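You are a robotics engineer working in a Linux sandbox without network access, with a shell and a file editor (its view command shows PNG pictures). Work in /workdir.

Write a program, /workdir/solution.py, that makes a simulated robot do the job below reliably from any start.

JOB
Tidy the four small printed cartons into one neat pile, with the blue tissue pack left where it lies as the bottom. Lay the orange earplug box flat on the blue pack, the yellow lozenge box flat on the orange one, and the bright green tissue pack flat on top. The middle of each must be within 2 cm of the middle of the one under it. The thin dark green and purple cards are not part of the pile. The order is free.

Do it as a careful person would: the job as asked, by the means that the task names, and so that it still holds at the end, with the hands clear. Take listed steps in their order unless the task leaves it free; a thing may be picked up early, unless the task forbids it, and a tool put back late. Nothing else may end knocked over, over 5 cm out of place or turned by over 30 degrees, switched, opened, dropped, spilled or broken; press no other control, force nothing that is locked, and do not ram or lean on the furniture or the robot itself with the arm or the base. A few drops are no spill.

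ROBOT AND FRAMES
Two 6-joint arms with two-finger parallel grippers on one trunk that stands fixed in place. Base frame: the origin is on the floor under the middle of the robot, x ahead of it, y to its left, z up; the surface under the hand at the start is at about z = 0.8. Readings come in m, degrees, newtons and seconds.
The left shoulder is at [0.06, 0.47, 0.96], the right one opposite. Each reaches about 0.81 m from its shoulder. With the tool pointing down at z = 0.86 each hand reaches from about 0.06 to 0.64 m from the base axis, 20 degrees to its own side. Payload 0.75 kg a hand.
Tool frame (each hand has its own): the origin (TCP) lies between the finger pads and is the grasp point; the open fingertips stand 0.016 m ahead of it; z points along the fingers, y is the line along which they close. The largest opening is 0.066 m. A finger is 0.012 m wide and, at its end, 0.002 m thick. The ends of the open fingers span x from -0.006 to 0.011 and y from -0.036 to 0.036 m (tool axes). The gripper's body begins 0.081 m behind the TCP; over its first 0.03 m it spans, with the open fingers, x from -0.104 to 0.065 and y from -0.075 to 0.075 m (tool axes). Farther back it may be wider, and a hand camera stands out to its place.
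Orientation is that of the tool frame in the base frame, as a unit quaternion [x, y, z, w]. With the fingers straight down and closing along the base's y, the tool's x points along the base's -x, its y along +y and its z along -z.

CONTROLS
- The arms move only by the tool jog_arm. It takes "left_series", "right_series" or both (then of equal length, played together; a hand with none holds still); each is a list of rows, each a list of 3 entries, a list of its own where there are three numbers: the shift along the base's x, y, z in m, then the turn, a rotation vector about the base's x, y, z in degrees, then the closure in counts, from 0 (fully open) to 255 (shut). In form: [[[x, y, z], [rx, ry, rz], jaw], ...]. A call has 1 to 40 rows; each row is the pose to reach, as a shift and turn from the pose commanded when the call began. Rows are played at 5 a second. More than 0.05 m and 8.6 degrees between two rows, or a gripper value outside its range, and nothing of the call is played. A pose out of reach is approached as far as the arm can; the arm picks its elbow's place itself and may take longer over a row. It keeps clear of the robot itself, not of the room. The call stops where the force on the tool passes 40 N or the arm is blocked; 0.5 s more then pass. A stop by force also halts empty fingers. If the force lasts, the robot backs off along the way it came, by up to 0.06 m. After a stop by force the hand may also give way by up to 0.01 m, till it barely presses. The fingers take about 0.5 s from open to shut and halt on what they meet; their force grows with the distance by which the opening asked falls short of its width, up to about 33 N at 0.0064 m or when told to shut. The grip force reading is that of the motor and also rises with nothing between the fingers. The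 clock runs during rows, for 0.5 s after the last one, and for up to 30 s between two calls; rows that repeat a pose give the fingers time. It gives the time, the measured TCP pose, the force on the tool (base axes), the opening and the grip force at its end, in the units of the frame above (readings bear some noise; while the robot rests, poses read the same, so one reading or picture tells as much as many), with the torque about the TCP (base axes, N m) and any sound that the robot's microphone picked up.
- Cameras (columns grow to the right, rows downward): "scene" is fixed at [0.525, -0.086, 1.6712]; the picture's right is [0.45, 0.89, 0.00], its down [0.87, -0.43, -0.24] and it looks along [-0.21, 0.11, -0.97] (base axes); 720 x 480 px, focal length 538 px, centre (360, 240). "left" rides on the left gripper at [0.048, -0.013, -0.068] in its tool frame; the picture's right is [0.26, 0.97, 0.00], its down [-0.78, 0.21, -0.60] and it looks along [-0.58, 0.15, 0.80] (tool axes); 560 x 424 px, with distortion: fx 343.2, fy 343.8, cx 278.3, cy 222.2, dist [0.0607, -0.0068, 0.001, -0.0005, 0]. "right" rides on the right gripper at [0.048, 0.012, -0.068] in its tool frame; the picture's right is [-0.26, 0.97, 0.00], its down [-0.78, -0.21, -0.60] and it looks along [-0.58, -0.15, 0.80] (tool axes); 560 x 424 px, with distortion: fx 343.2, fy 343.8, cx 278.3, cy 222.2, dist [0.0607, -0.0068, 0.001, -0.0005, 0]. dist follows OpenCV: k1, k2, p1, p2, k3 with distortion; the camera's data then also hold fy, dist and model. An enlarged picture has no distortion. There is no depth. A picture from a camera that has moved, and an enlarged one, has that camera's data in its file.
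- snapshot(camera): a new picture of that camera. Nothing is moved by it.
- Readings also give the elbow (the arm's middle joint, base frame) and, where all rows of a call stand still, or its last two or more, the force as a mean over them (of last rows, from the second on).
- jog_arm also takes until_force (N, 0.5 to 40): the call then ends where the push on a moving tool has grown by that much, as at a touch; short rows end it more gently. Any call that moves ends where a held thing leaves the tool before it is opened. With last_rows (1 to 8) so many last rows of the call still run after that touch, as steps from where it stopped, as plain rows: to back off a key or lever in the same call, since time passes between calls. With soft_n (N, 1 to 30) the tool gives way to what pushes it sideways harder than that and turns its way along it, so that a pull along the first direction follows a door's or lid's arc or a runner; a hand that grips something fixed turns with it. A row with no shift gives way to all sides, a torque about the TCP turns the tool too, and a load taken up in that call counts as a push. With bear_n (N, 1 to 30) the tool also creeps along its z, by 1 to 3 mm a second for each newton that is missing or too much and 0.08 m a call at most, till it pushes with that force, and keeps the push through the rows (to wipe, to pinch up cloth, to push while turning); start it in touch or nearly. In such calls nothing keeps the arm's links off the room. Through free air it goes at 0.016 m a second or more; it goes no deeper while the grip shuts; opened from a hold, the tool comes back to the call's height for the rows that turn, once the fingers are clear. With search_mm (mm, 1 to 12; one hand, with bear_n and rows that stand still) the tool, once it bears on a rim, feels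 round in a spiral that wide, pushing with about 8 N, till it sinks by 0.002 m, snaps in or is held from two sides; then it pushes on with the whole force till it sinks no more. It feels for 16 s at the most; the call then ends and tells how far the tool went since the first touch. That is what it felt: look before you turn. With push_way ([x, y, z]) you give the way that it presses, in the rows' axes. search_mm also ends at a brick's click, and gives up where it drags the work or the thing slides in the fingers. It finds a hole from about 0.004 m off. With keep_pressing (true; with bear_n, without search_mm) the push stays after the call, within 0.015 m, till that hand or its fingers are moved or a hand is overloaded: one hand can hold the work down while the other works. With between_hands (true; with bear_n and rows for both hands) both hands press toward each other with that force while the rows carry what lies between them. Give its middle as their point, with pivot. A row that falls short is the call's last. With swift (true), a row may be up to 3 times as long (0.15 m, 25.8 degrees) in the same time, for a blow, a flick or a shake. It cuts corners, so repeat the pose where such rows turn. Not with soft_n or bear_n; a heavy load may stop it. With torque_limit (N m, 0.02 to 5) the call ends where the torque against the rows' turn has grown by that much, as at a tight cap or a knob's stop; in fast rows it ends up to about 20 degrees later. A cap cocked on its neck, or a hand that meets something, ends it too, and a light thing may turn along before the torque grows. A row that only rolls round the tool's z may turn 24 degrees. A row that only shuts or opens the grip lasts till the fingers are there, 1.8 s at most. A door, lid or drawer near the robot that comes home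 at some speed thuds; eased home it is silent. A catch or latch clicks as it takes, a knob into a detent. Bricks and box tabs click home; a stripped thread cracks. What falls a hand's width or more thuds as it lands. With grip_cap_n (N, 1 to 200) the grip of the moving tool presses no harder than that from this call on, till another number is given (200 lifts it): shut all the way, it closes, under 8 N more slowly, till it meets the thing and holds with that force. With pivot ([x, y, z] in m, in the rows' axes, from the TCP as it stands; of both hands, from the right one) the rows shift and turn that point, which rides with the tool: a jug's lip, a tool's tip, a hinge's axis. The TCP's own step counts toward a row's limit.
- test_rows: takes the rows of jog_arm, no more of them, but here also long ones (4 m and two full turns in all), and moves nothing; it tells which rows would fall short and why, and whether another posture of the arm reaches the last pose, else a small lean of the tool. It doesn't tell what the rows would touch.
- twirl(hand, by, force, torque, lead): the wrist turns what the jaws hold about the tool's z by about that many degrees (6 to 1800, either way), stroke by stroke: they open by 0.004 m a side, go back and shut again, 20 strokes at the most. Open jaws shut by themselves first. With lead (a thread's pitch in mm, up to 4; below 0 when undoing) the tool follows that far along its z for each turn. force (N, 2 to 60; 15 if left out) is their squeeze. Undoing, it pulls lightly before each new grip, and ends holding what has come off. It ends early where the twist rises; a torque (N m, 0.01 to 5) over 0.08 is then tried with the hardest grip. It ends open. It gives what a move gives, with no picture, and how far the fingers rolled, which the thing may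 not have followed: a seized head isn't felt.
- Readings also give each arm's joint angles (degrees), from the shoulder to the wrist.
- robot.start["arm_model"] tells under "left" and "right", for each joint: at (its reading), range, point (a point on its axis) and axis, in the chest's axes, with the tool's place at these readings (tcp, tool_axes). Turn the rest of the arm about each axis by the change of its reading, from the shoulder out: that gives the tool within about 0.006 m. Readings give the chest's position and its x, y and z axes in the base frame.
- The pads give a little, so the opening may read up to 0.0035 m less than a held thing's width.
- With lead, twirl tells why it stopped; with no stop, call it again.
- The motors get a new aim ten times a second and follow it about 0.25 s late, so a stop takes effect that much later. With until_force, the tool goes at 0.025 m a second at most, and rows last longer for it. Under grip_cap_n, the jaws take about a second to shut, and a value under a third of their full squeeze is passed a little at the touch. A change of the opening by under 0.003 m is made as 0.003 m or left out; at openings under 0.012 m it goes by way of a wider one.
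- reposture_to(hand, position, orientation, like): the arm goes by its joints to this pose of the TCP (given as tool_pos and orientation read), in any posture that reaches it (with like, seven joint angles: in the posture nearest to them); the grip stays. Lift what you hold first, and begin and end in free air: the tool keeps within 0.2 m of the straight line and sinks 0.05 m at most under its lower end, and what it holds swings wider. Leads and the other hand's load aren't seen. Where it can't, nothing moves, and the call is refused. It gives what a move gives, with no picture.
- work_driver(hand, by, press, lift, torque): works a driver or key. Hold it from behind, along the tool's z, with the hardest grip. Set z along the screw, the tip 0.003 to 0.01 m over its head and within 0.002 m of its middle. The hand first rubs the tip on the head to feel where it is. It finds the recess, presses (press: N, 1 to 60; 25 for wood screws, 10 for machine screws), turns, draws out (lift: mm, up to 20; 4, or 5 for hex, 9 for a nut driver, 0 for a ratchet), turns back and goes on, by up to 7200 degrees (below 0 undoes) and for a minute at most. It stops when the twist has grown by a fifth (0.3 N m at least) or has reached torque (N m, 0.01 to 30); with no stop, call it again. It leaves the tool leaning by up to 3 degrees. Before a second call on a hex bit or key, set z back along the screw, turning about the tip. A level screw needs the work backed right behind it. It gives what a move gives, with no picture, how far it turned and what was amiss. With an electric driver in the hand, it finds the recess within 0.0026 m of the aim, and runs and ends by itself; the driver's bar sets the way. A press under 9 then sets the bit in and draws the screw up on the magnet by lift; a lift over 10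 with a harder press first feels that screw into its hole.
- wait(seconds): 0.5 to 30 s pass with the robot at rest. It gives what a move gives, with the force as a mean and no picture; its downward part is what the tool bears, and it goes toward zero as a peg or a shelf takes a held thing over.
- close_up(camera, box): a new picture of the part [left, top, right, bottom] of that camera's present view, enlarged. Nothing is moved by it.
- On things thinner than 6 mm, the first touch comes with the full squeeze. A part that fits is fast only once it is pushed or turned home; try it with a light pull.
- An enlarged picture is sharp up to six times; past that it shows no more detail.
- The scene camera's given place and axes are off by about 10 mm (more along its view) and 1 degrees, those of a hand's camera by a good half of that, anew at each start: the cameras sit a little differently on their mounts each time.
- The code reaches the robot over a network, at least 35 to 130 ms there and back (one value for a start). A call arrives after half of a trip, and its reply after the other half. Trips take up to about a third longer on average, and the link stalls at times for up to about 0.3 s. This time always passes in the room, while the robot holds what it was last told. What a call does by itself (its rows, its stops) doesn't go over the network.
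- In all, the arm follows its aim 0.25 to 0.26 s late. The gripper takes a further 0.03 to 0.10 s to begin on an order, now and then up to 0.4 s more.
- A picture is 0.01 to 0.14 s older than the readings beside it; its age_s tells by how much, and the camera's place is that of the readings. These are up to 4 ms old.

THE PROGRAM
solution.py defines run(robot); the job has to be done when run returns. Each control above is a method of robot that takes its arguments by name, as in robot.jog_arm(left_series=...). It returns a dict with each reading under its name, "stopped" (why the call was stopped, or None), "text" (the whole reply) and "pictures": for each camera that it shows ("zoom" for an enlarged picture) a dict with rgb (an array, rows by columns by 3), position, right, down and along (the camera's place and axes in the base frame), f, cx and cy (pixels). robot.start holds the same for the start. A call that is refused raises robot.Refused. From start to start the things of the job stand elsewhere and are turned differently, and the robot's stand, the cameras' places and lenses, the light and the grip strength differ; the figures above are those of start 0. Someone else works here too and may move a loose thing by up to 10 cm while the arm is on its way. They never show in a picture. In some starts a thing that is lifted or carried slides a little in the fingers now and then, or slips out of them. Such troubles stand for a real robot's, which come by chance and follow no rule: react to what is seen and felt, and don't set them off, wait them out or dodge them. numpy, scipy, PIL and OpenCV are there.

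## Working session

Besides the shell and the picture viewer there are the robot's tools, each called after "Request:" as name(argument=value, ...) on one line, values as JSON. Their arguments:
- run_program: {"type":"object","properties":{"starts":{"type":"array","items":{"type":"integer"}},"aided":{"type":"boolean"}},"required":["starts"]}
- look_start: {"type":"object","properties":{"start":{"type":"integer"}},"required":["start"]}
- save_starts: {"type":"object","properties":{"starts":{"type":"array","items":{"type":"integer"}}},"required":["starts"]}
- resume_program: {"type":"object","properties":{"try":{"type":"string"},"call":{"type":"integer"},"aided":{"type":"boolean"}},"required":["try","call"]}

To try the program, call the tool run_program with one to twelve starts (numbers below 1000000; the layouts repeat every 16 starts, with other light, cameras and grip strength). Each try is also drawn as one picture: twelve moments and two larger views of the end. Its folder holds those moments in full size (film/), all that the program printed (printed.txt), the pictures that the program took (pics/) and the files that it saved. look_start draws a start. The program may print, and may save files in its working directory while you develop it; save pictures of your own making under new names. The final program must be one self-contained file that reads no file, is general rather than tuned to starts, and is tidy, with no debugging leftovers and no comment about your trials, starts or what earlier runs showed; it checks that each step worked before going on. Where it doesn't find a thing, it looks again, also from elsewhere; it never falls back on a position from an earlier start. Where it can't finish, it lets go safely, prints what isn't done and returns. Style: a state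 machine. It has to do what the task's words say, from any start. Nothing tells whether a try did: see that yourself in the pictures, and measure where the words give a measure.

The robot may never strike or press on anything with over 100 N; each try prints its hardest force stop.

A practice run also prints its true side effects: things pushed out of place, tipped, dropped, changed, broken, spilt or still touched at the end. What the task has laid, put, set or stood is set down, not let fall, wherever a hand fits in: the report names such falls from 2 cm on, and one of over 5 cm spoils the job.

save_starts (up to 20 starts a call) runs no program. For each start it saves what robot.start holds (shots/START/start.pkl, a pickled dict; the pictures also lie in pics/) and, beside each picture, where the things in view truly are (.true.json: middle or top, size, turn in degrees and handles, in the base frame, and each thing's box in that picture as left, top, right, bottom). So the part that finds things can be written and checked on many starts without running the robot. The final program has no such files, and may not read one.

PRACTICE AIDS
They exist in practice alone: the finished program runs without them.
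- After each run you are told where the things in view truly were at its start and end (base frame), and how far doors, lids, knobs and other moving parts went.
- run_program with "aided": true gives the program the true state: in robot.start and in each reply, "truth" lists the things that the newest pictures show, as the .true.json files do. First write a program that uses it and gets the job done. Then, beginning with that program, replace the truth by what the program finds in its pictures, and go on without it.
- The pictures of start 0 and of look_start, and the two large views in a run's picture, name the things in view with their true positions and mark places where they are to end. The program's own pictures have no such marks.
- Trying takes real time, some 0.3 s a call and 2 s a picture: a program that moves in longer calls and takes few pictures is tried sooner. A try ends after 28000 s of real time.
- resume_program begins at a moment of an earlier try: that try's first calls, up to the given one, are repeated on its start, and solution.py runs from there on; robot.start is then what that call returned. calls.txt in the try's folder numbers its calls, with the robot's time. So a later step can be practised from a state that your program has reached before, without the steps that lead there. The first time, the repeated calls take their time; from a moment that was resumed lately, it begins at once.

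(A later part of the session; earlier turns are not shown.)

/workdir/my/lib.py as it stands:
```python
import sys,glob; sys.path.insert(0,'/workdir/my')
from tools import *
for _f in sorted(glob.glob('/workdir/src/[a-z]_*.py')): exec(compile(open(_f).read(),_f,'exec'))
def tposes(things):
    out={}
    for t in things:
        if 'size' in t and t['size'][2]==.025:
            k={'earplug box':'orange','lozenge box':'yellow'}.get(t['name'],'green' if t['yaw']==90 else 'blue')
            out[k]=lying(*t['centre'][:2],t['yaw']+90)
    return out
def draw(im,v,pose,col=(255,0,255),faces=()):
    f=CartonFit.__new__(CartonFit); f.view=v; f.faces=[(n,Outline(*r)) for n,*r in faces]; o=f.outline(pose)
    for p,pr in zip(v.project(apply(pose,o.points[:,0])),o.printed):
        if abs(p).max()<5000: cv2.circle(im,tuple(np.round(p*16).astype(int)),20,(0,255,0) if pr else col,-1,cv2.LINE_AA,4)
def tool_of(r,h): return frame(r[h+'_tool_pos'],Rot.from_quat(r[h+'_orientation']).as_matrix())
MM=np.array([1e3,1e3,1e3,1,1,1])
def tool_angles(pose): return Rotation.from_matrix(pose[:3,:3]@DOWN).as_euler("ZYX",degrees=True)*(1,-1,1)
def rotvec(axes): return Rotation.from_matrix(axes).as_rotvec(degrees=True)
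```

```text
truly, at the start (base frame, m): earplug box middle [0.522, -0.207, 0.812], turned 90.0 degrees; tissue pack middle [0.485, 0.058, 0.812], turned 8.0 degrees; lozenge box middle [0.62, 0.118, 0.812], turned 90.0 degrees; tissue pack middle [0.386, -0.112, 0.812], turned 90.0 degrees; arcade game left button middle [0.385, -0.318, 0.882], slid to -0.0 (shut 0.0, open 0.003); arcade game right button middle [0.385, -0.363, 0.882], slid to -0.0 (shut 0.0, open 0.003); calculator plus key middle [0.341, 0.329, 0.824], slid to -0.0 (shut 0.0, open 0.002); calculator minus key middle [0.373, 0.329, 0.824], slid to -0.0 (shut 0.0, open 0.002); calculator times key middle [0.405, 0.329, 0.824], slid to -0.0 (shut 0.0, open 0.002); arcade game middle [0.474, -0.419, 1.013], turned -90.0 degrees; calculator divide key middle [0.437, 0.329, 0.824], slid to -0.0 (shut 0.0, open 0.002); calculator equals key middle [0.341, 0.363, 0.824], slid to -0.0 (shut 0.0, open 0.002); calculator three key middle [0.373, 0.363, 0.824], slid to -0.0 (shut 0.0, open 0.002); arcade game start button middle [0.384, -0.438, 0.882], slid to -0.0 (shut 0.0, open 0.003); calculator six key middle [0.405, 0.363, 0.824], slid to -0.0 (shut 0.0, open 0.002); calculator nine key middle [0.437, 0.363, 0.824], slid to -0.0 (shut 0.0, open 0.002)
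truly, at the end (base frame, m): earplug box middle [0.519, -0.208, 0.812], turned 89.0 degrees; tissue pack middle [0.485, 0.058, 0.812], turned 8.0 degrees; lozenge box middle [0.62, 0.118, 0.812], turned 90.0 degrees; tissue pack middle [0.386, -0.112, 0.812], turned 90.0 degrees; arcade game left button middle [0.385, -0.318, 0.882], slid to -0.0 (shut 0.0, open 0.003); arcade game right button middle [0.385, -0.363, 0.882], slid to -0.0 (shut 0.0, open 0.003); arcade game start button middle [0.384, -0.438, 0.882], slid to -0.0 (shut 0.0, open 0.003); arcade game middle [0.474, -0.419, 1.013], turned -90.0 degrees; arcade game fire button middle [0.384, -0.513, 0.882], slid to -0.0 (shut 0.0, open 0.003); arcade game cord middle [0.657, -0.42, 0.841]; calculator plus key middle [0.341, 0.329, 0.824], slid to -0.0 (shut 0.0, open 0.002); calculator equals key middle [0.341, 0.363, 0.824], slid to -0.0 (shut 0.0, open 0.002); calculator zero key middle [0.341, 0.397, 0.824], slid to -0.0 (shut 0.0, open 0.002); calculator minus key middle [0.373, 0.329, 0.824], slid to -0.0 (shut 0.0, open 0.002); calculator clear key middle [0.341, 0.431, 0.824], slid to -0.0 (shut 0.0, open 0.002); calculator three key middle [0.373, 0.363, 0.824], slid to -0.0 (shut 0.0, open 0.002)
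truly, parts that move: arcade game left button slides from 0 (shut) to 3 (open) mm: -0 at the start, -0 to -0 on the way, -0 at the end; arcade game right button slides from 0 (shut) to 3 (open) mm: -0 at the start, -0 to -0 on the way, -0 at the end; calculator plus key slides from 0 (shut) to 2 (open) mm: -0 at the start, -0 to -0 on the way, -0 at the end; calculator minus key slides from 0 (shut) to 2 (open) mm: -0 at the start, -0 to -0 on the way, -0 at the end; calculator times key slides from 0 (shut) to 2 (open) mm: -0 at the start, -0 to -0 on the way, -0 at the end; calculator divide key slides from 0 (shut) to 2 (open) mm: -0 at the start, -0 to -0 on the way, -0 at the end; calculator equals key slides from 0 (shut) to 2 (open) mm: -0 at the start, -0 to -0 on the way, -0 at the end; calculator three key slides from 0 (shut) to 2 (open) mm: -0 at the start, -0 to -0 on the way, -0 at the end
APPROACH: the orange carton isn't seen where it lay
APPROACH: the orange carton isn't seen where it lay
APPROACH: the orange carton isn't seen where it lay
APPROACH: the orange carton isn't seen where it lay
APPROACH: the orange carton isn't seen where it lay
APPROACH: the orange carton isn't seen where it lay
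APPROACH: the orange carton isn't seen where it lay
APPROACH: the orange carton isn't seen where it lay
APPROACH: the orange carton isn't seen where it lay
APPROACH: the orange carton isn't seen where it lay
APPROACH: the fingers don't get down beside the orange carton
APPROACH: the orange carton isn't seen where it lay
APPROACH: the orange carton isn't seen where it lay
APPROACH: the orange carton isn't seen where it lay
Not done: the orange carton isn't on the pile, the yellow carton isn't on the pile, the green carton isn't on the pile.

start 8: the program ran to its end; ended at 201 s after 155 calls; force stops 0; side effects: none; picture: runs/012_start8/film.png
truly, at the start (base frame, m): earplug box middle [0.57, -0.197, 0.812], turned 90.0 degrees; tissue pack middle [0.446, -0.094, 0.812], turned -25.0 degrees; lozenge box middle [0.488, 0.079, 0.812], turned 90.0 degrees; tissue pack middle [0.324, -0.111, 0.812], turned 90.0 degrees; arcade game left button middle [0.385, -0.37, 0.882], slid to -0.0 (shut 0.0, open 0.003); calculator plus key middle [0.341, 0.279, 0.824], slid to -0.0 (shut 0.0, open 0.002); calculator minus key middle [0.373, 0.279, 0.824], slid to -0.0 (shut 0.0, open 0.002); calculator times key middle [0.405, 0.279, 0.824], slid to -0.0 (shut 0.0, open 0.002); calculator divide key middle [0.437, 0.279, 0.824], slid to -0.0 (shut 0.0, open 0.002); arcade game right button middle [0.385, -0.415, 0.882], slid to -0.0 (shut 0.0, open 0.003); calculator equals key middle [0.341, 0.313, 0.824], slid to -0.0 (shut 0.0, open 0.002); calculator three key middle [0.373, 0.313, 0.824], slid to -0.0 (shut 0.0, open 0.002); calculator six key middle [0.405, 0.313, 0.824], slid to -0.0 (shut 0.0, open 0.002); calculator nine key middle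 [0.437, 0.313, 0.824], slid to -0.0 (shut 0.0, open 0.002); calculator zero key middle [0.341, 0.347, 0.824], slid to -0.0 (shut 0.0, open 0.002); calculator middle [0.42, 0.33, 0.811], turned -90.0 degrees
truly, at the end (base frame, m): earplug box middle [0.446, -0.092, 0.837], turned 155.0 degrees; tissue pack middle [0.448, -0.093, 0.812], turned -25.0 degrees; lozenge box middle [0.451, -0.094, 0.862], turned 153.0 degrees; tissue pack middle [0.451, -0.096, 0.887], turned -26.0 degrees; calculator plus key middle [0.341, 0.279, 0.824], slid to -0.0 (shut 0.0, open 0.002); calculator equals key middle [0.341, 0.313, 0.824], slid to -0.0 (shut 0.0, open 0.002); calculator zero key middle [0.341, 0.347, 0.824], slid to -0.0 (shut 0.0, open 0.002); calculator clear key middle [0.341, 0.381, 0.824], slid to -0.0 (shut 0.0, open 0.002); calculator minus key middle [0.373, 0.279, 0.824], slid to -0.0 (shut 0.0, open 0.002); arcade game left button middle [0.385, -0.37, 0.882], slid to -0.0 (shut 0.0, open 0.003); calculator three key middle [0.373, 0.313, 0.824], slid to -0.0 (shut 0.0, open 0.002); calculator two key middle [0.373, 0.347, 0.824], slid to -0.0 (shut 0.0, open 0.002); arcade game right button middle [0.385, -0.415, 0.882], slid to -0.0 (shut 0.0, open 0.003); calculator one key middle [0.373, 0.381, 0.824], slid to -0.0 (shut 0.0, open 0.002); calculator times key middle [0.405, 0.279, 0.824], slid to -0.0 (shut 0.0, open 0.002); calculator six key middle [0.405, 0.313, 0.824], slid to -0.0 (shut 0.0, open 0.002)
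truly, parts that move: arcade game left button slides from 0 (shut) to 3 (open) mm: -0 at the start, -0 to -0 on the way, -0 at the end; calculator plus key slides from 0 (shut) to 2 (open) mm: -0 at the start, -0 to -0 on the way, -0 at the end; calculator minus key slides from 0 (shut) to 2 (open) mm: -0 at the start, -0 to -0 on the way, -0 at the end; calculator times key slides from 0 (shut) to 2 (open) mm: -0 at the start, -0 to -0 on the way, -0 at the end; calculator divide key slides from 0 (shut) to 2 (open) mm: -0 at the start, -0 to -0 on the way, -0 at the end; arcade game right button slides from 0 (shut) to 3 (open) mm: -0 at the start, -0 to -0 on the way, -0 at the end; calculator equals key slides from 0 (shut) to 2 (open) mm: -0 at the start, -0 to -0 on the way, -0 at the end; calculator three key slides from 0 (shut) to 2 (open) mm: -0 at the start, -0 to -0 on the way, -0 at the end
The pile is complete; its cartons lie 2, 4, 2 mm off each other's middles.

start 9: the program ran to its end; ended at 266 s after 189 calls; force stops 0; side effects: none; picture: runs/012_start9/film.png
truly, at the start (base frame, m): earplug box middle [0.429, -0.111, 0.812], turned 90.0 degrees; tissue pack middle [0.481, 0.059, 0.812], turned 30.0 degrees; lozenge box middle [0.48, 0.205, 0.812], turned 90.0 degrees; tissue pack middle [0.292, 0.007, 0.812], turned 90.0 degrees; calculator divide key middle [0.387, 0.279, 0.824], slid to -0.0 (shut 0.0, open 0.002); calculator times key middle [0.355, 0.279, 0.824], slid to -0.0 (shut 0.0, open 0.002); calculator minus key middle [0.323, 0.279, 0.824], slid to -0.0 (shut 0.0, open 0.002); calculator plus key middle [0.291, 0.279, 0.824], slid to -0.0 (shut 0.0, open 0.002); calculator nine key middle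 [0.387, 0.313, 0.824], slid to -0.0 (shut 0.0, open 0.002); calculator six key middle [0.355, 0.313, 0.824], slid to -0.0 (shut 0.0, open 0.002); calculator three key middle [0.323, 0.313, 0.824], slid to -0.0 (shut 0.0, open 0.002); calculator equals key middle [0.291, 0.313, 0.824], slid to -0.0 (shut 0.0, open 0.002); calculator middle [0.37, 0.33, 0.811], turned -90.0 degrees; calculator eight key middle [0.387, 0.347, 0.824], slid to -0.0 (shut 0.0, open 0.002); calculator five key middle [0.355, 0.347, 0.824], slid to -0.0 (shut 0.0, open 0.002); calculator two key middle [0.323, 0.347, 0.824], slid to -0.0 (shut 0.0, open 0.002)
truly, at the end (base frame, m): earplug box middle [0.487, 0.055, 0.837], turned 31.0 degrees; tissue pack middle [0.482, 0.058, 0.812], turned 29.0 degrees; lozenge box middle [0.487, 0.053, 0.862], turned 31.0 degrees; tissue pack middle [0.487, 0.054, 0.887], turned 32.0 degrees; calculator plus key middle [0.291, 0.279, 0.824], slid to -0.0 (shut 0.0, open 0.002); calculator equals key middle [0.291, 0.313, 0.824], slid to -0.0 (shut 0.0, open 0.002); calculator zero key middle [0.291, 0.347, 0.824], slid to -0.0 (shut 0.0, open 0.002); calculator clear key middle [0.291, 0.381, 0.824], slid to -0.0 (shut 0.0, open 0.002); calculator minus key middle [0.323, 0.279, 0.824], slid to -0.0 (shut 0.0, open 0.002); calculator three key middle [0.323, 0.313, 0.824], slid to -0.0 (shut 0.0, open 0.002); arcade game left button middle [0.335, -0.37, 0.882], slid to -0.0 (shut 0.0, open 0.003); calculator two key middle [0.323, 0.347, 0.824], slid to -0.0 (shut 0.0, open 0.002); calculator one key middle [0.323, 0.381, 0.824], slid to -0.0 (shut 0.0, open 0.002); arcade game right button middle [0.335, -0.415, 0.882], slid to -0.0 (shut 0.0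, open 0.003); calculator times key middle [0.355, 0.279, 0.824], slid to -0.0 (shut 0.0, open 0.002); calculator six key middle [0.355, 0.313, 0.824], slid to -0.0 (shut 0.0, open 0.002)
truly, parts that move: calculator divide key slides from 0 (shut) to 2 (open) mm: -0 at the start, -0 to -0 on the way, -0 at the end; calculator times key slides from 0 (shut) to 2 (open) mm: -0 at the start, -0 to -0 on the way, -0 at the end; calculator minus key slides from 0 (shut) to 2 (open) mm: -0 at the start, -0 to -0 on the way, -0 at the end; calculator plus key slides from 0 (shut) to 2 (open) mm: -0 at the start, -0 to -0 on the way, -0 at the end; calculator nine key slides from 0 (shut) to 2 (open) mm: -0 at the start, -0 to -0 on the way, -0 at the end; calculator six key slides from 0 (shut) to 2 (open) mm: -0 at the start, -0 to -0 on the way, -0 at the end; calculator three key slides from 0 (shut) to 2 (open) mm: -0 at the start, -0 to -0 on the way, -0 at the end; calculator equals key slides from 0 (shut) to 2 (open) mm: -0 at the start, -0 to -0 on the way, -0 at the end
APPROACH: the yellow carton isn't seen where it lay
APPROACH: the orange carton isn't seen where it lay
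The pile is complete; its cartons lie 4, 3, 2 mm off each other's middles.

start 10: the program ran to its end; ended at 214 s after 168 calls; force stops 0; side effects: none; picture: runs/012_start10/film.png
truly, at the start (base frame, m): earplug box middle [0.415, -0.107, 0.812], turned 90.0 degrees; tissue pack middle [0.479, 0.009, 0.812], turned -163.0 degrees; lozenge box middle [0.27, 0.112, 0.812], turned 90.0 degrees; tissue pack middle [0.363, -0.175, 0.812], turned 90.0 degrees; arcade game left button middle [0.335, -0.37, 0.882], slid to -0.0 (shut 0.0, open 0.003); calculator minus key middle [0.323, 0.279, 0.824], slid to -0.0 (shut 0.0, open 0.002); calculator times key middle [0.355, 0.279, 0.824], slid to -0.0 (shut 0.0, open 0.002); calculator plus key middle [0.291, 0.279, 0.824], slid to -0.0 (shut 0.0, open 0.002); calculator divide key middle [0.387, 0.279, 0.824], slid to -0.0 (shut 0.0, open 0.002); calculator three key middle [0.323, 0.313, 0.824], slid to -0.0 (shut 0.0, open 0.002); calculator six key middle [0.355, 0.313, 0.824], slid to -0.0 (shut 0.0, open 0.002); calculator equals key middle [0.291, 0.313, 0.824], slid to -0.0 (shut 0.0, open 0.002); arcade game right button middle [0.335, -0.415, 0.882], slid to -0.0 (shut 0.0, open 0.003); calculator nine key middle [0.387, 0.313, 0.824], slid to -0.0 (shut 0.0, open 0.002); arcade game middle [0.425, -0.47, 1.013], turned -90.0 degrees; calculator middle [0.37, 0.33, 0.811], turned -90.0 degrees
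truly, at the end (base frame, m): earplug box middle [0.482, 0.01, 0.837], turned 19.0 degrees; tissue pack middle [0.48, 0.008, 0.812], turned -162.0 degrees; lozenge box middle [0.475, 0.003, 0.862], turned 21.0 degrees; tissue pack middle [0.477, 0.004, 0.887], turned -159.0 degrees; calculator plus key middle [0.291, 0.279, 0.824], slid to -0.0 (shut 0.0, open 0.002); calculator equals key middle [0.291, 0.313, 0.824], slid to -0.0 (shut 0.0, open 0.002); calculator zero key middle [0.291, 0.347, 0.824], slid to -0.0 (shut 0.0, open 0.002); calculator clear key middle [0.291, 0.381, 0.824], slid to -0.0 (shut 0.0, open 0.002); calculator minus key middle [0.323, 0.279, 0.824], slid to -0.0 (shut 0.0, open 0.002); calculator three key middle [0.323, 0.313, 0.824], slid to -0.0 (shut 0.0, open 0.002); calculator two key middle [0.323, 0.347, 0.824], slid to -0.0 (shut 0.0, open 0.002); calculator one key middle [0.323, 0.381, 0.824], slid to -0.0 (shut 0.0, open 0.002); arcade game left button middle [0.335, -0.37, 0.882], slid to -0.0 (shut 0.0, open 0.003); calculator times key middle [0.355, 0.279, 0.824], slid to -0.0 (shut 0.0, open 0.002); calculator six key middle [0.355, 0.313, 0.824], slid to -0.0 (shut 0.0, open 0.002); calculator five key middle [0.355, 0.347, 0.824], slid to -0.0 (shut 0.0, open 0.002)
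truly, parts that move: arcade game left button slides from 0 (shut) to 3 (open) mm: -0 at the start, -0 to -0 on the way, -0 at the end; calculator minus key slides from 0 (shut) to 2 (open) mm: -0 at the start, -0 to -0 on the way, -0 at the end; calculator times key slides from 0 (shut) to 2 (open) mm: -0 at the start, -0 to -0 on the way, -0 at the end; calculator plus key slides from 0 (shut) to 2 (open) mm: -0 at the start, -0 to -0 on the way, -0 at the end; calculator divide key slides from 0 (shut) to 2 (open) mm: -0 at the start, -0 to -0 on the way, -0 at the end; calculator three key slides from 0 (shut) to 2 (open) mm: -0 at the start, -0 to -0 on the way, -0 at the end; calculator six key slides from 0 (shut) to 2 (open) mm: -0 at the start, -0 to -0 on the way, -0 at the end; calculator equals key slides from 0 (shut) to 2 (open) mm: -0 at the start, -0 to -0 on the way, -0 at the end
APPROACH: the orange carton isn't seen where it lay
The pile is complete; its cartons lie 0, 2, 3 mm off each other's middles.

start 11: the program ran to its end; ended at 226 s after 165 calls; force stops 0; side effects: none; picture: runs/012_start11/film.png
truly, at the start (base frame, m): earplug box middle [0.43, 0.017, 0.812], turned 90.0 degrees; tissue pack middle [0.428, 0.099, 0.812], turned 103.0 degrees; lozenge box middle [0.254, 0.249, 0.812], turned 90.0 degrees; tissue pack middle [0.265, 0.077, 0.812], turned 90.0 degrees; calculator minus key middle [0.323, 0.329, 0.824], slid to -0.0 (shut 0.0, open 0.002); calculator times key middle [0.355, 0.329, 0.824], slid to -0.0 (shut 0.0, open 0.002); calculator plus key middle [0.291, 0.329, 0.824], slid to -0.0 (shut 0.0, open 0.002); arcade game left button middle [0.335, -0.32, 0.882], slid to -0.0 (shut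 0.0, open 0.003); calculator divide key middle [0.387, 0.329, 0.824], slid to -0.0 (shut 0.0, open 0.002); calculator three key middle [0.323, 0.363, 0.824], slid to -0.0 (shut 0.0, open 0.002); calculator six key middle [0.355, 0.363, 0.824], slid to -0.0 (shut 0.0, open 0.002); calculator equals key middle [0.291, 0.363, 0.824], slid to -0.0 (shut 0.0, open 0.002); calculator nine key middle [0.387, 0.363, 0.824], slid to -0.0 (shut 0.0, open 0.002); calculator two key middle [0.323, 0.397, 0.824], slid to -0.0 (shut 0.0, open 0.002); calculator five key middle [0.355, 0.397, 0.824], slid to -0.0 (shut 0.0, open 0.002); calculator zero key middle [0.291, 0.397, 0.824], slid to -0.0 (shut 0.0, open 0.002)
truly, at the end (base frame, m): earplug box middle [0.427, 0.093, 0.837], turned 102.0 degrees; tissue pack middle [0.429, 0.097, 0.812], turned 103.0 degrees; lozenge box middle [0.423, 0.095, 0.862], turned -77.0 degrees; tissue pack middle [0.415, 0.095, 0.887], turned -77.0 degrees; calculator plus key middle [0.291, 0.329, 0.824], slid to -0.0 (shut 0.0, open 0.002); calculator equals key middle [0.291, 0.363, 0.824], slid to -0.0 (shut 0.0, open 0.002); arcade game left button middle [0.335, -0.32, 0.882], slid to -0.0 (shut 0.0, open 0.003); arcade game right button middle [0.335, -0.365, 0.882], slid to -0.0 (shut 0.0, open 0.003); calculator zero key middle [0.291, 0.397, 0.824], slid to -0.0 (shut 0.0, open 0.002); calculator minus key middle [0.323, 0.329, 0.824], slid to -0.0 (shut 0.0, open 0.002); calculator three key middle [0.323, 0.363, 0.824], slid to -0.0 (shut 0.0, open 0.002); calculator clear key middle [0.291, 0.431, 0.824], slid to -0.0 (shut 0.0, open 0.002); calculator two key middle [0.323, 0.397, 0.824], slid to -0.0 (shut 0.0, open 0.002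); calculator times key middle [0.355, 0.329, 0.824], slid to -0.0 (shut 0.0, open 0.002); calculator one key middle [0.323, 0.431, 0.824], slid to -0.0 (shut 0.0, open 0.002); calculator six key middle [0.355, 0.363, 0.824], slid to -0.0 (shut 0.0, open 0.002)
truly, parts that move: calculator minus key slides from 0 (shut) to 2 (open) mm: -0 at the start, -0 to -0 on the way, -0 at the end; calculator times key slides from 0 (shut) to 2 (open) mm: -0 at the start, -0 to -0 on the way, -0 at the end; calculator plus key slides from 0 (shut) to 2 (open) mm: -0 at the start, -0 to -0 on the way, -0 at the end; arcade game left button slides from 0 (shut) to 3 (open) mm: -0 at the start, -0 to -0 on the way, -0 at the end; calculator divide key slides from 0 (shut) to 2 (open) mm: -0 at the start, -0 to -0 on the way, -0 at the end; calculator three key slides from 0 (shut) to 2 (open) mm: -0 at the start, -0 to -0 on the way, -0 at the end; calculator six key slides from 0 (shut) to 2 (open) mm: -0 at the start, -0 to -0 on the way, -0 at the end; calculator equals key slides from 0 (shut) to 2 (open) mm: -0 at the start, -0 to -0 on the way, -0 at the end
The pile is complete; its cartons lie 5, 6, 7 mm off each other's middles.

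start 12: the program ran to its end; ended at 244 s after 199 calls; force stops 0; side effects: none; picture: runs/012_start12/film.png
truly, at the start (base frame, m): earplug box middle [0.565, -0.073, 0.812], turned 90.0 degrees; tissue pack middle [0.563, 0.03, 0.812], turned 154.0 degrees; lozenge box middle [0.579, 0.157, 0.812], turned 90.0 degrees; tissue pack middle [0.422, -0.113, 0.812], turned 90.0 degrees; calculator divide key middle [0.387, 0.279, 0.824], slid to -0.0 (shut 0.0, open 0.002); calculator times key middle [0.355, 0.279, 0.824], slid to -0.0 (shut 0.0, open 0.002); calculator minus key middle [0.323, 0.279, 0.824], slid to -0.0 (shut 0.0, open 0.002); calculator nine key middle [0.387, 0.313, 0.824], slid to -0.0 (shut 0.0, open 0.002); calculator plus key middle [0.291, 0.279, 0.824], slid to -0.0 (shut 0.0, open 0.002); calculator six key middle [0.355, 0.313, 0.824], slid to -0.0 (shut 0.0, open 0.002); calculator three key middle [0.323, 0.313, 0.824], slid to -0.0 (shut 0.0, open 0.002); calculator middle [0.37, 0.33, 0.811], turned -90.0 degrees; calculator equals key middle [0.291, 0.313, 0.824], slid to -0.0 (shut 0.0, open 0.002); calculator eight key middle [0.387, 0.347, 0.824], slid to -0.0 (shut 0.0, open 0.002); arcade game left button middle [0.335, -0.37, 0.882], slid to -0.0 (shut 0.0, open 0.003); arcade game middle [0.425, -0.47, 1.013], turned -90.0 degrees
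truly, at the end (base frame, m): earplug box middle [0.565, 0.03, 0.837], turned 154.0 degrees; tissue pack middle [0.564, 0.031, 0.812], turned 154.0 degrees; lozenge box middle [0.565, 0.029, 0.862], turned 154.0 degrees; tissue pack middle [0.562, 0.03, 0.887], turned 154.0 degrees; calculator plus key middle [0.291, 0.279, 0.824], slid to -0.0 (shut 0.0, open 0.002); calculator equals key middle [0.291, 0.313, 0.824], slid to -0.0 (shut 0.0, open 0.002); calculator minus key middle [0.323, 0.279, 0.824], slid to -0.0 (shut 0.0, open 0.002); calculator times key middle [0.355, 0.279, 0.824], slid to -0.0 (shut 0.0, open 0.002); calculator middle [0.37, 0.33, 0.811], turned -90.0 degrees; calculator divide key middle [0.387, 0.279, 0.824], slid to -0.0 (shut 0.0, open 0.002)
truly, parts that move: calculator divide key slides from 0 (shut) to 2 (open) mm: -0 at the start, -0 to -0 on the way, -0 at the end; calculator times key slides from 0 (shut) to 2 (open) mm: -0 at the start, -0 to -0 on the way, -0 at the end; calculator minus key slides from 0 (shut) to 2 (open) mm: -0 at the start, -0 to -0 on the way, -0 at the end; calculator nine key slides from 0 (shut) to 2 (open) mm: -0 at the start, -0 to -0 on the way, -0 at the end; calculator plus key slides from 0 (shut) to 2 (open) mm: -0 at the start, -0 to -0 on the way, -0 at the end; calculator six key slides from 0 (shut) to 2 (open) mm: -0 at the start, -0 to -0 on the way, -0 at the end; calculator three key slides from 0 (shut) to 2 (open) mm: -0 at the start, -0 to -0 on the way, -0 at the end; calculator equals key slides from 0 (shut) to 2 (open) mm: -0 at the start, -0 to -0 on the way, -0 at the end
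The pile is complete; its cartons lie 1, 1, 3 mm off each other's middles.

start 13: the program ran to its end; ended at 210 s after 155 calls; force stops 0; side effects: none; picture: runs/012_start13/film.png
truly, at the start (base frame, m): earplug box middle [0.497, -0.192, 0.812], turned 90.0 degrees; tissue pack middle [0.493, -0.014, 0.812], turned 176.0 degrees; lozenge box middle [0.397, 0.061, 0.812], turned 90.0 degrees; tissue pack middle [0.361, -0.05, 0.812], turned 90.0 degrees; calculator minus key middle [0.323, 0.229, 0.824], slid to -0.0 (shut 0.0, open 0.002); calculator times key middle [0.355, 0.229, 0.824], slid to -0.0 (shut 0.0, open 0.002); calculator plus key middle [0.291, 0.229, 0.824], slid to -0.0 (shut 0.0, open 0.002); calculator divide key middle [0.387, 0.229, 0.824], slid to -0.0 (shut 0.0, open 0.002); calculator three key middle [0.323, 0.263, 0.824], slid to -0.0 (shut 0.0, open 0.002); calculator six key middle [0.355, 0.263, 0.824], slid to -0.0 (shut 0.0, open 0.002); calculator equals key middle [0.291, 0.263, 0.824], slid to -0.0 (shut 0.0, open 0.002); calculator nine key middle [0.387, 0.263, 0.824], slid to -0.0 (shut 0.0, open 0.002); arcade game left button middle [0.335, -0.42, 0.882], slid to -0.0 (shut 0.0, open 0.003); calculator middle [0.37, 0.28, 0.811], turned -90.0 degrees; calculator two key middle [0.323, 0.297, 0.824], slid to -0.0 (shut 0.0, open 0.002); calculator five key middle [0.355, 0.297, 0.824], slid to -0.0 (shut 0.0, open 0.002)
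truly, at the end (base frame, m): earplug box middle [0.496, -0.011, 0.837], turned 176.0 degrees; tissue pack middle [0.495, -0.012, 0.812], turned 176.0 degrees; lozenge box middle [0.495, -0.01, 0.862], turned 176.0 degrees; tissue pack middle [0.494, -0.01, 0.887], turned 176.0 degrees; calculator equals key middle [0.291, 0.263, 0.824], slid to -0.0 (shut 0.0, open 0.002); calculator plus key middle [0.291, 0.229, 0.824], slid to -0.0 (shut 0.0, open 0.002); calculator zero key middle [0.291, 0.297, 0.824], slid to -0.0 (shut 0.0, open 0.002); calculator clear key middle [0.291, 0.331, 0.824], slid to -0.0 (shut 0.0, open 0.002); calculator three key middle [0.323, 0.263, 0.824], slid to -0.0 (shut 0.0, open 0.002); calculator minus key middle [0.323, 0.229, 0.824], slid to -0.0 (shut 0.0, open 0.002); calculator two key middle [0.323, 0.297, 0.824], slid to -0.0 (shut 0.0, open 0.002); calculator one key middle [0.323, 0.331, 0.824], slid to -0.0 (shut 0.0, open 0.002); calculator six key middle [0.355, 0.263, 0.824], slid to -0.0 (shut 0.0, open 0.002); calculator times key middle [0.355, 0.229, 0.824], slid to -0.0 (shut 0.0, open 0.002); calculator five key middle [0.355, 0.297, 0.824], slid to -0.0 (shut 0.0, open 0.002); calculator four key middle [0.355, 0.331, 0.824], slid to -0.0 (shut 0.0, open 0.002)
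truly, parts that move: calculator minus key slides from 0 (shut) to 2 (open) mm: -0 at the start, -0 to -0 on the way, -0 at the end; calculator times key slides from 0 (shut) to 2 (open) mm: -0 at the start, -0 to -0 on the way, -0 at the end; calculator plus key slides from 0 (shut) to 2 (open) mm: -0 at the start, -0 to -0 on the way, -0 at the end; calculator divide key slides from 0 (shut) to 2 (open) mm: -0 at the start, -0 to -0 on the way, -0 at the end; calculator three key slides from 0 (shut) to 2 (open) mm: -0 at the start, -0 to -0 on the way, -0 at the end; calculator six key slides from 0 (shut) to 2 (open) mm: -0 at the start, -0 to -0 on the way, -0 at the end; calculator equals key slides from 0 (shut) to 2 (open) mm: -0 at the start, -0 to -0 on the way, -0 at the end; calculator nine key slides from 0 (shut) to 2 (open) mm: -0 at the start, -0 to -0 on the way, -0 at the end
The pile is complete; its cartons lie 1, 2, 2 mm off each other's middles.

start 14: the program ran to its end; ended at 215 s after 167 calls; force stops 0; side effects: none; picture: runs/012_start14/film.png
truly, at the start (base frame, m): earplug box middle [0.29, -0.138, 0.812], turned 90.0 degrees; tissue pack middle [0.513, 0.075, 0.812], turned -25.0 degrees; lozenge box middle [0.284, 0.183, 0.812], turned 90.0 degrees; tissue pack middle [0.365, 0.034, 0.812], turned 90.0 degrees; calculator plus key middle [0.291, 0.329, 0.824], slid to -0.0 (shut 0.0, open 0.002); calculator minus key middle [0.323, 0.329, 0.824], slid to -0.0 (shut 0.0, open 0.002); arcade game left button middle [0.335, -0.32, 0.882], slid to -0.0 (shut 0.0, open 0.003); calculator times key middle [0.355, 0.329, 0.824], slid to -0.0 (shut 0.0, open 0.002); calculator divide key middle [0.387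, 0.329, 0.824], slid to -0.0 (shut 0.0, open 0.002); calculator equals key middle [0.291, 0.363, 0.824], slid to -0.0 (shut 0.0, open 0.002); calculator three key middle [0.323, 0.363, 0.824], slid to -0.0 (shut 0.0, open 0.002); calculator six key middle [0.355, 0.363, 0.824], slid to -0.0 (shut 0.0, open 0.002); calculator nine key middle [0.387, 0.363, 0.824], slid to -0.0 (shut 0.0, open 0.002); calculator zero key middle [0.291, 0.397, 0.824], slid to -0.0 (shut 0.0, open 0.002); calculator two key middle [0.323, 0.397, 0.824], slid to -0.0 (shut 0.0, open 0.002); calculator five key middle [0.355, 0.397, 0.824], slid to -0.0 (shut 0.0, open 0.002)
truly, at the end (base frame, m): earplug box middle [0.514, 0.077, 0.837], turned 155.0 degrees; tissue pack middle [0.512, 0.075, 0.812], turned -27.0 degrees; lozenge box middle [0.514, 0.079, 0.862], turned -25.0 degrees; tissue pack middle [0.516, 0.076, 0.887], turned 154.0 degrees; calculator plus key middle [0.291, 0.329, 0.824], slid to -0.0 (shut 0.0, open 0.002); calculator equals key middle [0.291, 0.363, 0.824], slid to -0.0 (shut 0.0, open 0.002); arcade game left button middle [0.335, -0.32, 0.882], slid to -0.0 (shut 0.0, open 0.003); arcade game right button middle [0.335, -0.365, 0.882], slid to -0.0 (shut 0.0, open 0.003); calculator zero key middle [0.291, 0.397, 0.824], slid to -0.0 (shut 0.0, open 0.002); calculator minus key middle [0.323, 0.329, 0.824], slid to -0.0 (shut 0.0, open 0.002); calculator clear key middle [0.291, 0.431, 0.824], slid to -0.0 (shut 0.0, open 0.002); calculator three key middle [0.323, 0.363, 0.824], slid to -0.0 (shut 0.0, open 0.002); calculator two key middle [0.323, 0.397, 0.824], slid to -0.0 (shut 0.0, open 0.002); arcade game start button middle [0.335, -0.44, 0.882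], slid to -0.0 (shut 0.0, open 0.003); arcade game switch middle [0.27, -0.52, 0.837], turned to -0.0 degrees (shut 0.0, open 50.0); calculator times key middle [0.355, 0.329, 0.824], slid to -0.0 (shut 0.0, open 0.002)
truly, parts that move: calculator plus key slides from 0 (shut) to 2 (open) mm: -0 at the start, -0 to -0 on the way, -0 at the end; calculator minus key slides from 0 (shut) to 2 (open) mm: -0 at the start, -0 to -0 on the way, -0 at the end; arcade game left button slides from 0 (shut) to 3 (open) mm: -0 at the start, -0 to -0 on the way, -0 at the end; calculator times key slides from 0 (shut) to 2 (open) mm: -0 at the start, -0 to -0 on the way, -0 at the end; calculator divide key slides from 0 (shut) to 2 (open) mm: -0 at the start, -0 to -0 on the way, -0 at the end; calculator equals key slides from 0 (shut) to 2 (open) mm: -0 at the start, -0 to -0 on the way, -0 at the end; calculator three key slides from 0 (shut) to 2 (open) mm: -0 at the start, -0 to -0 on the way, -0 at the end; calculator six key slides from 0 (shut) to 2 (open) mm: -0 at the start, -0 to -0 on the way, -0 at the end
APPROACH: the orange carton isn't seen where it lay
The pile is complete; its cartons lie 3, 1, 4 mm off each other's middles.

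start 15: the program ran to its end; ended at 499 s after 413 calls; force stops 1, the hardest at 40 N; side effects: none; picture: runs/012_start15/film.png
truly, at the start (base frame, m): earplug box middle [0.544, -0.233, 0.812], turned 90.0 degrees; tissue pack middle [0.597, -0.067, 0.812], turned -122.0 degrees; lozenge box middle [0.38, 0.149, 0.812], turned 90.0 degrees; tissue pack middle [0.374, -0.156, 0.812], turned 90.0 degrees; arcade game left button middle [0.335, -0.356, 0.882], slid to -0.0 (shut 0.0, open 0.003); arcade game right button middle [0.332, -0.401, 0.882], slid to -0.0 (shut 0.0, open 0.003); arcade game middle [0.419, -0.462, 1.013], turned -94.0 degrees; calculator plus key middle [0.291, 0.279, 0.824], slid to -0.0 (shut 0.0, open 0.002); calculator minus key middle [0.323, 0.279, 0.824], slid to -0.0 (shut 0.0, open 0.002); arcade game start button middle [0.328, -0.476, 0.882], slid to -0.0 (shut 0.0, open 0.003); calculator times key middle [0.355, 0.279, 0.824], slid to -0.0 (shut 0.0, open 0.002); calculator divide key middle [0.387, 0.279, 0.824], slid to -0.0 (shut 0.0, open 0.002); calculator equals key middle [0.291, 0.313, 0.824], slid to -0.0 (shut 0.0, open 0.002); calculator three key middle [0.323, 0.313, 0.824], slid to -0.0 (shut 0.0, open 0.002); calculator six key middle [0.355, 0.313, 0.824], slid to -0.0 (shut 0.0, open 0.002); calculator nine key middle [0.387, 0.313, 0.824], slid to -0.0 (shut 0.0, open 0.002)
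truly, at the end (base frame, m): earplug box middle [0.6, -0.067, 0.837], turned 78.0 degrees; tissue pack middle [0.596, -0.067, 0.812], turned -122.0 degrees; lozenge box middle [0.601, -0.066, 0.862], turned -101.0 degrees; tissue pack middle [0.602, -0.066, 0.887], turned 79.0 degrees; calculator plus key middle [0.291, 0.279, 0.824], slid to -0.0 (shut 0.0, open 0.002); calculator equals key middle [0.291, 0.313, 0.824], slid to -0.0 (shut 0.0, open 0.002); calculator zero key middle [0.291, 0.347, 0.824], slid to -0.0 (shut 0.0, open 0.002); calculator clear key middle [0.291, 0.381, 0.824], slid to -0.0 (shut 0.0, open 0.002); calculator minus key middle [0.323, 0.279, 0.824], slid to -0.0 (shut 0.0, open 0.002); calculator three key middle [0.323, 0.313, 0.824], slid to -0.0 (shut 0.0, open 0.002); calculator two key middle [0.323, 0.347, 0.824], slid to -0.0 (shut 0.0, open 0.002); arcade game left button middle [0.335, -0.356, 0.882], slid to -0.0 (shut 0.0, open 0.003); calculator one key middle [0.323, 0.381, 0.824], slid to -0.0 (shut 0.0, open 0.002); arcade game right button middle [0.332, -0.401, 0.882], slid to -0.0 (shut 0.0, open 0.003); calculator times key middle [0.355, 0.279, 0.824], slid to -0.0 (shut 0.0, open 0.002); calculator six key middle [0.355, 0.313, 0.824], slid to -0.0 (shut 0.0, open 0.002)
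truly, parts that move: arcade game left button slides from 0 (shut) to 3 (open) mm: -0 at the start, -0 to -0 on the way, -0 at the end; arcade game right button slides from 0 (shut) to 3 (open) mm: -0 at the start, -0 to -0 on the way, -0 at the end; calculator plus key slides from 0 (shut) to 2 (open) mm: -0 at the start, -0 to -0 on the way, -0 at the end; calculator minus key slides from 0 (shut) to 2 (open) mm: -0 at the start, -0 to -0 on the way, -0 at the end; arcade game start button slides from 0 (shut) to 3 (open) mm: -0 at the start, -0 to -0 on the way, -0 at the end; calculator times key slides from 0 (shut) to 2 (open) mm: -0 at the start, -0 to -0 on the way, -0 at the end; calculator divide key slides from 0 (shut) to 2 (open) mm: -0 at the start, -0 to -0 on the way, -0 at the end; calculator equals key slides from 0 (shut) to 2 (open) mm: -0 at the start, -0 to -0 on the way, -0 at the end
APPROACH: the orange carton isn't seen where it lay
APPROACH: the orange carton isn't seen where it lay
SIGHT_BASE: the blue carton isn't seen where it lay
APPROACH: the orange carton isn't seen where it lay
SET_DOWN: the right arm was stopped: stopped in row 2 (right hand): the force on the tool passed its limit at 40 N (the readings are from after the stop); the commanded pose is now the measured one
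SET_DOWN: nothing bears the yellow carton
The pile is complete; its cartons lie 3, 1, 2 mm off each other's middles.
```

```bash
cd /workdir/my && python an.py 012_start5 0 75 near,survey,state,look
```

```text
 11 survey  b(0.500 0.047 0.809 h98 t0.0) o(0.536 -0.216 0.807 h-0 t0.0) y(0.634 0.107 0.807 h180 t0.0) g(0.401 -0.121 0.809 h0 t0.0)
 14 align   look l ms 0.82 (0.500 0.069 0.899 h97 t19.8)
 14 align   near d [-15.4 1.7 9.1 -3.6 0.7 2.9] sup 1.01 seen 0.57 prn 0.65 fill 0.62 cov 1.00
 17 align   near d [-0.5 1.4 -1.0 1.0 -0.1 -0.3] sup 1.00 seen 1.00 prn 0.00 fill 0.52 cov 1.00
 17 align   corr [-0.015  0.007  0.   ] None
 22 survey  b(0.485 0.054 0.809 h98 t0.0) o(0.522 -0.209 0.808 h-0 t0.0) y(0.620 0.114 0.807 h180 t0.0) g(0.386 -0.114 0.809 h0 t0.0)
 22 plan    corr [-0.015  0.007  0.   ] ('orange', 'blue', 'right', 'p40', 'c17.8')
 26 sight_  look r ms 0.85 (0.491 0.001 0.876 h-82 t39.8)
 26 sight_  near d [-0.6 6.9 1.0 1.1 -1.2 1.5] sup 0.85 seen 0.93 prn 0.50 fill 0.38 cov 1.00
 28 sight_  look r ms 0.86 (0.491 0.013 0.864 h-80 t40.8)
 28 sight_  near d [0.3 -0.2 0.2 0.0 -0.0 0.0] sup 0.84 seen 0.91 prn 0.47 fill 0.43 cov 1.00
 31 approa  look r ms 0.86 (0.471 -0.194 0.876 h176 t40.6)
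 31 approa  near d [2.3 -0.7 1.3 -1.5 0.2 1.0] sup 0.73 seen 0.88 prn 0.35 fill 0.65 cov 0.87
 36 approa  look r ms 0.86 (0.474 -0.197 0.857 h178 t40.5)
 36 approa  near d [0.1 0.5 0.4 0.0 -0.0 0.0] sup 0.65 seen 1.00 prn 0.37 fill 0.65 cov 0.72
 36 approa  near d [0.1 0.5 0.4 0.0 -0.0 0.0] sup 0.65 seen 1.00 prn 0.37 fill 0.65 cov 0.72
 46 survey  o(0.522 -0.209 0.808 h-0 t0.0) b(0.485 0.054 0.809 h98 t0.0) y(0.620 0.114 0.807 h180 t0.0) g(0.386 -0.114 0.809 h-180 t0.0)
 46 plan    corr [-0.015  0.007  0.   ] ('orange', 'blue', 'right', 'p40', 'c18.6')
 50 sight_  look r ms 0.86 (0.493 0.001 0.872 h-83 t39.9)
 50 sight_  near d [-0.6 6.7 0.9 1.1 -1.1 1.5] sup 0.83 seen 0.98 prn 0.50 fill 0.36 cov 1.00
 52 sight_  look r ms 0.86 (0.492 0.013 0.865 h-80 t41.0)
 52 sight_  near d [0.4 -0.2 0.1 0.1 -0.1 0.0] sup 0.83 seen 0.89 prn 0.49 fill 0.43 cov 1.00
 55 approa  look r ms 0.86 (0.469 -0.195 0.874 h176 t40.5)
 55 approa  near d [2.5 -0.5 1.5 -1.4 0.1 1.2] sup 0.72 seen 0.91 prn 0.36 fill 0.63 cov 0.86
 57 approa  look r ms 0.86 (0.475 -0.194 0.859 h178 t40.7)
 57 approa  near d [0.3 0.5 0.3 -0.1 0.1 -0.1] sup 0.68 seen 1.00 prn 0.37 fill 0.66 cov 0.74
 57 approa  near d [0.3 0.5 0.3 -0.1 0.1 -0.1] sup 0.68 seen 1.00 prn 0.37 fill 0.66 cov 0.74
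 67 survey  o(0.522 -0.209 0.808 h-0 t0.0) b(0.485 0.054 0.809 h98 t0.0) y(0.620 0.114 0.807 h180 t0.0) g(0.386 -0.114 0.809 h0 t0.0)
 67 plan    corr [-0.015  0.007  0.   ] ('orange', 'blue', 'right', 'p45', 'c15.2')
 71 sight_  look r ms 0.86 (0.491 0.006 0.865 h-83 t44.9)
 71 sight_  near d [-0.4 6.9 1.4 1.1 -1.3 1.4] sup 0.82 seen 0.91 prn 0.46 fill 0.31 cov 1.00
 73 sight_  look r ms 0.86 (0.489 0.021 0.861 h-79 t46.2)
 73 sight_  near d [0.5 -0.0 -0.2 -0.0 -0.0 0.1] sup 0.84 seen 0.77 prn 0.45 fill 0.38 cov 1.00
```

```bash
cd /workdir/my && cat ../runs/012_start5/calls.txt | sed -n 1,60p | cut -c1-110
```

```text
1 1.8 s jog_arm
2 4.3 s jog_arm
3 6.9 s jog_arm
4 9.1 s jog_arm
5 11.6 s jog_arm
6 14.2 s jog_arm
7 14.2 s snapshot
8 14.7 s close_up
9 17.4 s close_up
10 20.3 s close_up
11 23.4 s close_up
12 29.8 s jog_arm
13 32.5 s jog_arm
14 32.6 s snapshot
15 36.0 s jog_arm
16 38.8 s jog_arm
17 38.8 s snapshot
18 39.1 s snapshot
19 39.4 s close_up
20 43.2 s close_up
21 46.6 s close_up
22 50.0 s close_up
23 56.4 s jog_arm
24 58.6 s jog_arm
25 60.7 s jog_arm
26 60.8 s snapshot
27 62.2 s jog_arm
28 62.2 s snapshot
29 65.7 s jog_arm
30 68.4 s jog_arm
31 68.5 s snapshot
32 70.1 s jog_arm
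33 71.1 s jog_arm
34 72.0 s jog_arm
35 73.0 s jog_arm
36 73.0 s snapshot
37 74.9 s jog_arm
38 76.8 s jog_arm
39 77.8 s jog_arm
40 80.8 s jog_arm
41 83.5 s jog_arm
42 83.6 s snapshot
43 84.0 s close_up
44 87.9 s close_up
45 91.6 s close_up
46 95.3 s close_up
47 102.2 s jog_arm
48 104.4 s jog_arm
49 106.6 s jog_arm
50 106.6 s snapshot
51 108.1 s jog_arm
52 108.1 s snapshot
53 111.6 s jog_arm
54 114.4 s jog_arm
55 114.4 s snapshot
56 116.0 s jog_arm
57 116.0 s snapshot
58 117.8 s jog_arm
59 119.6 s jog_arm
60 120.6 s jog_arm
```

```bash
cd /workdir/my && python an.py 012_start5 pic 7 9 10 31 36 57
```

```text
(no output)
```

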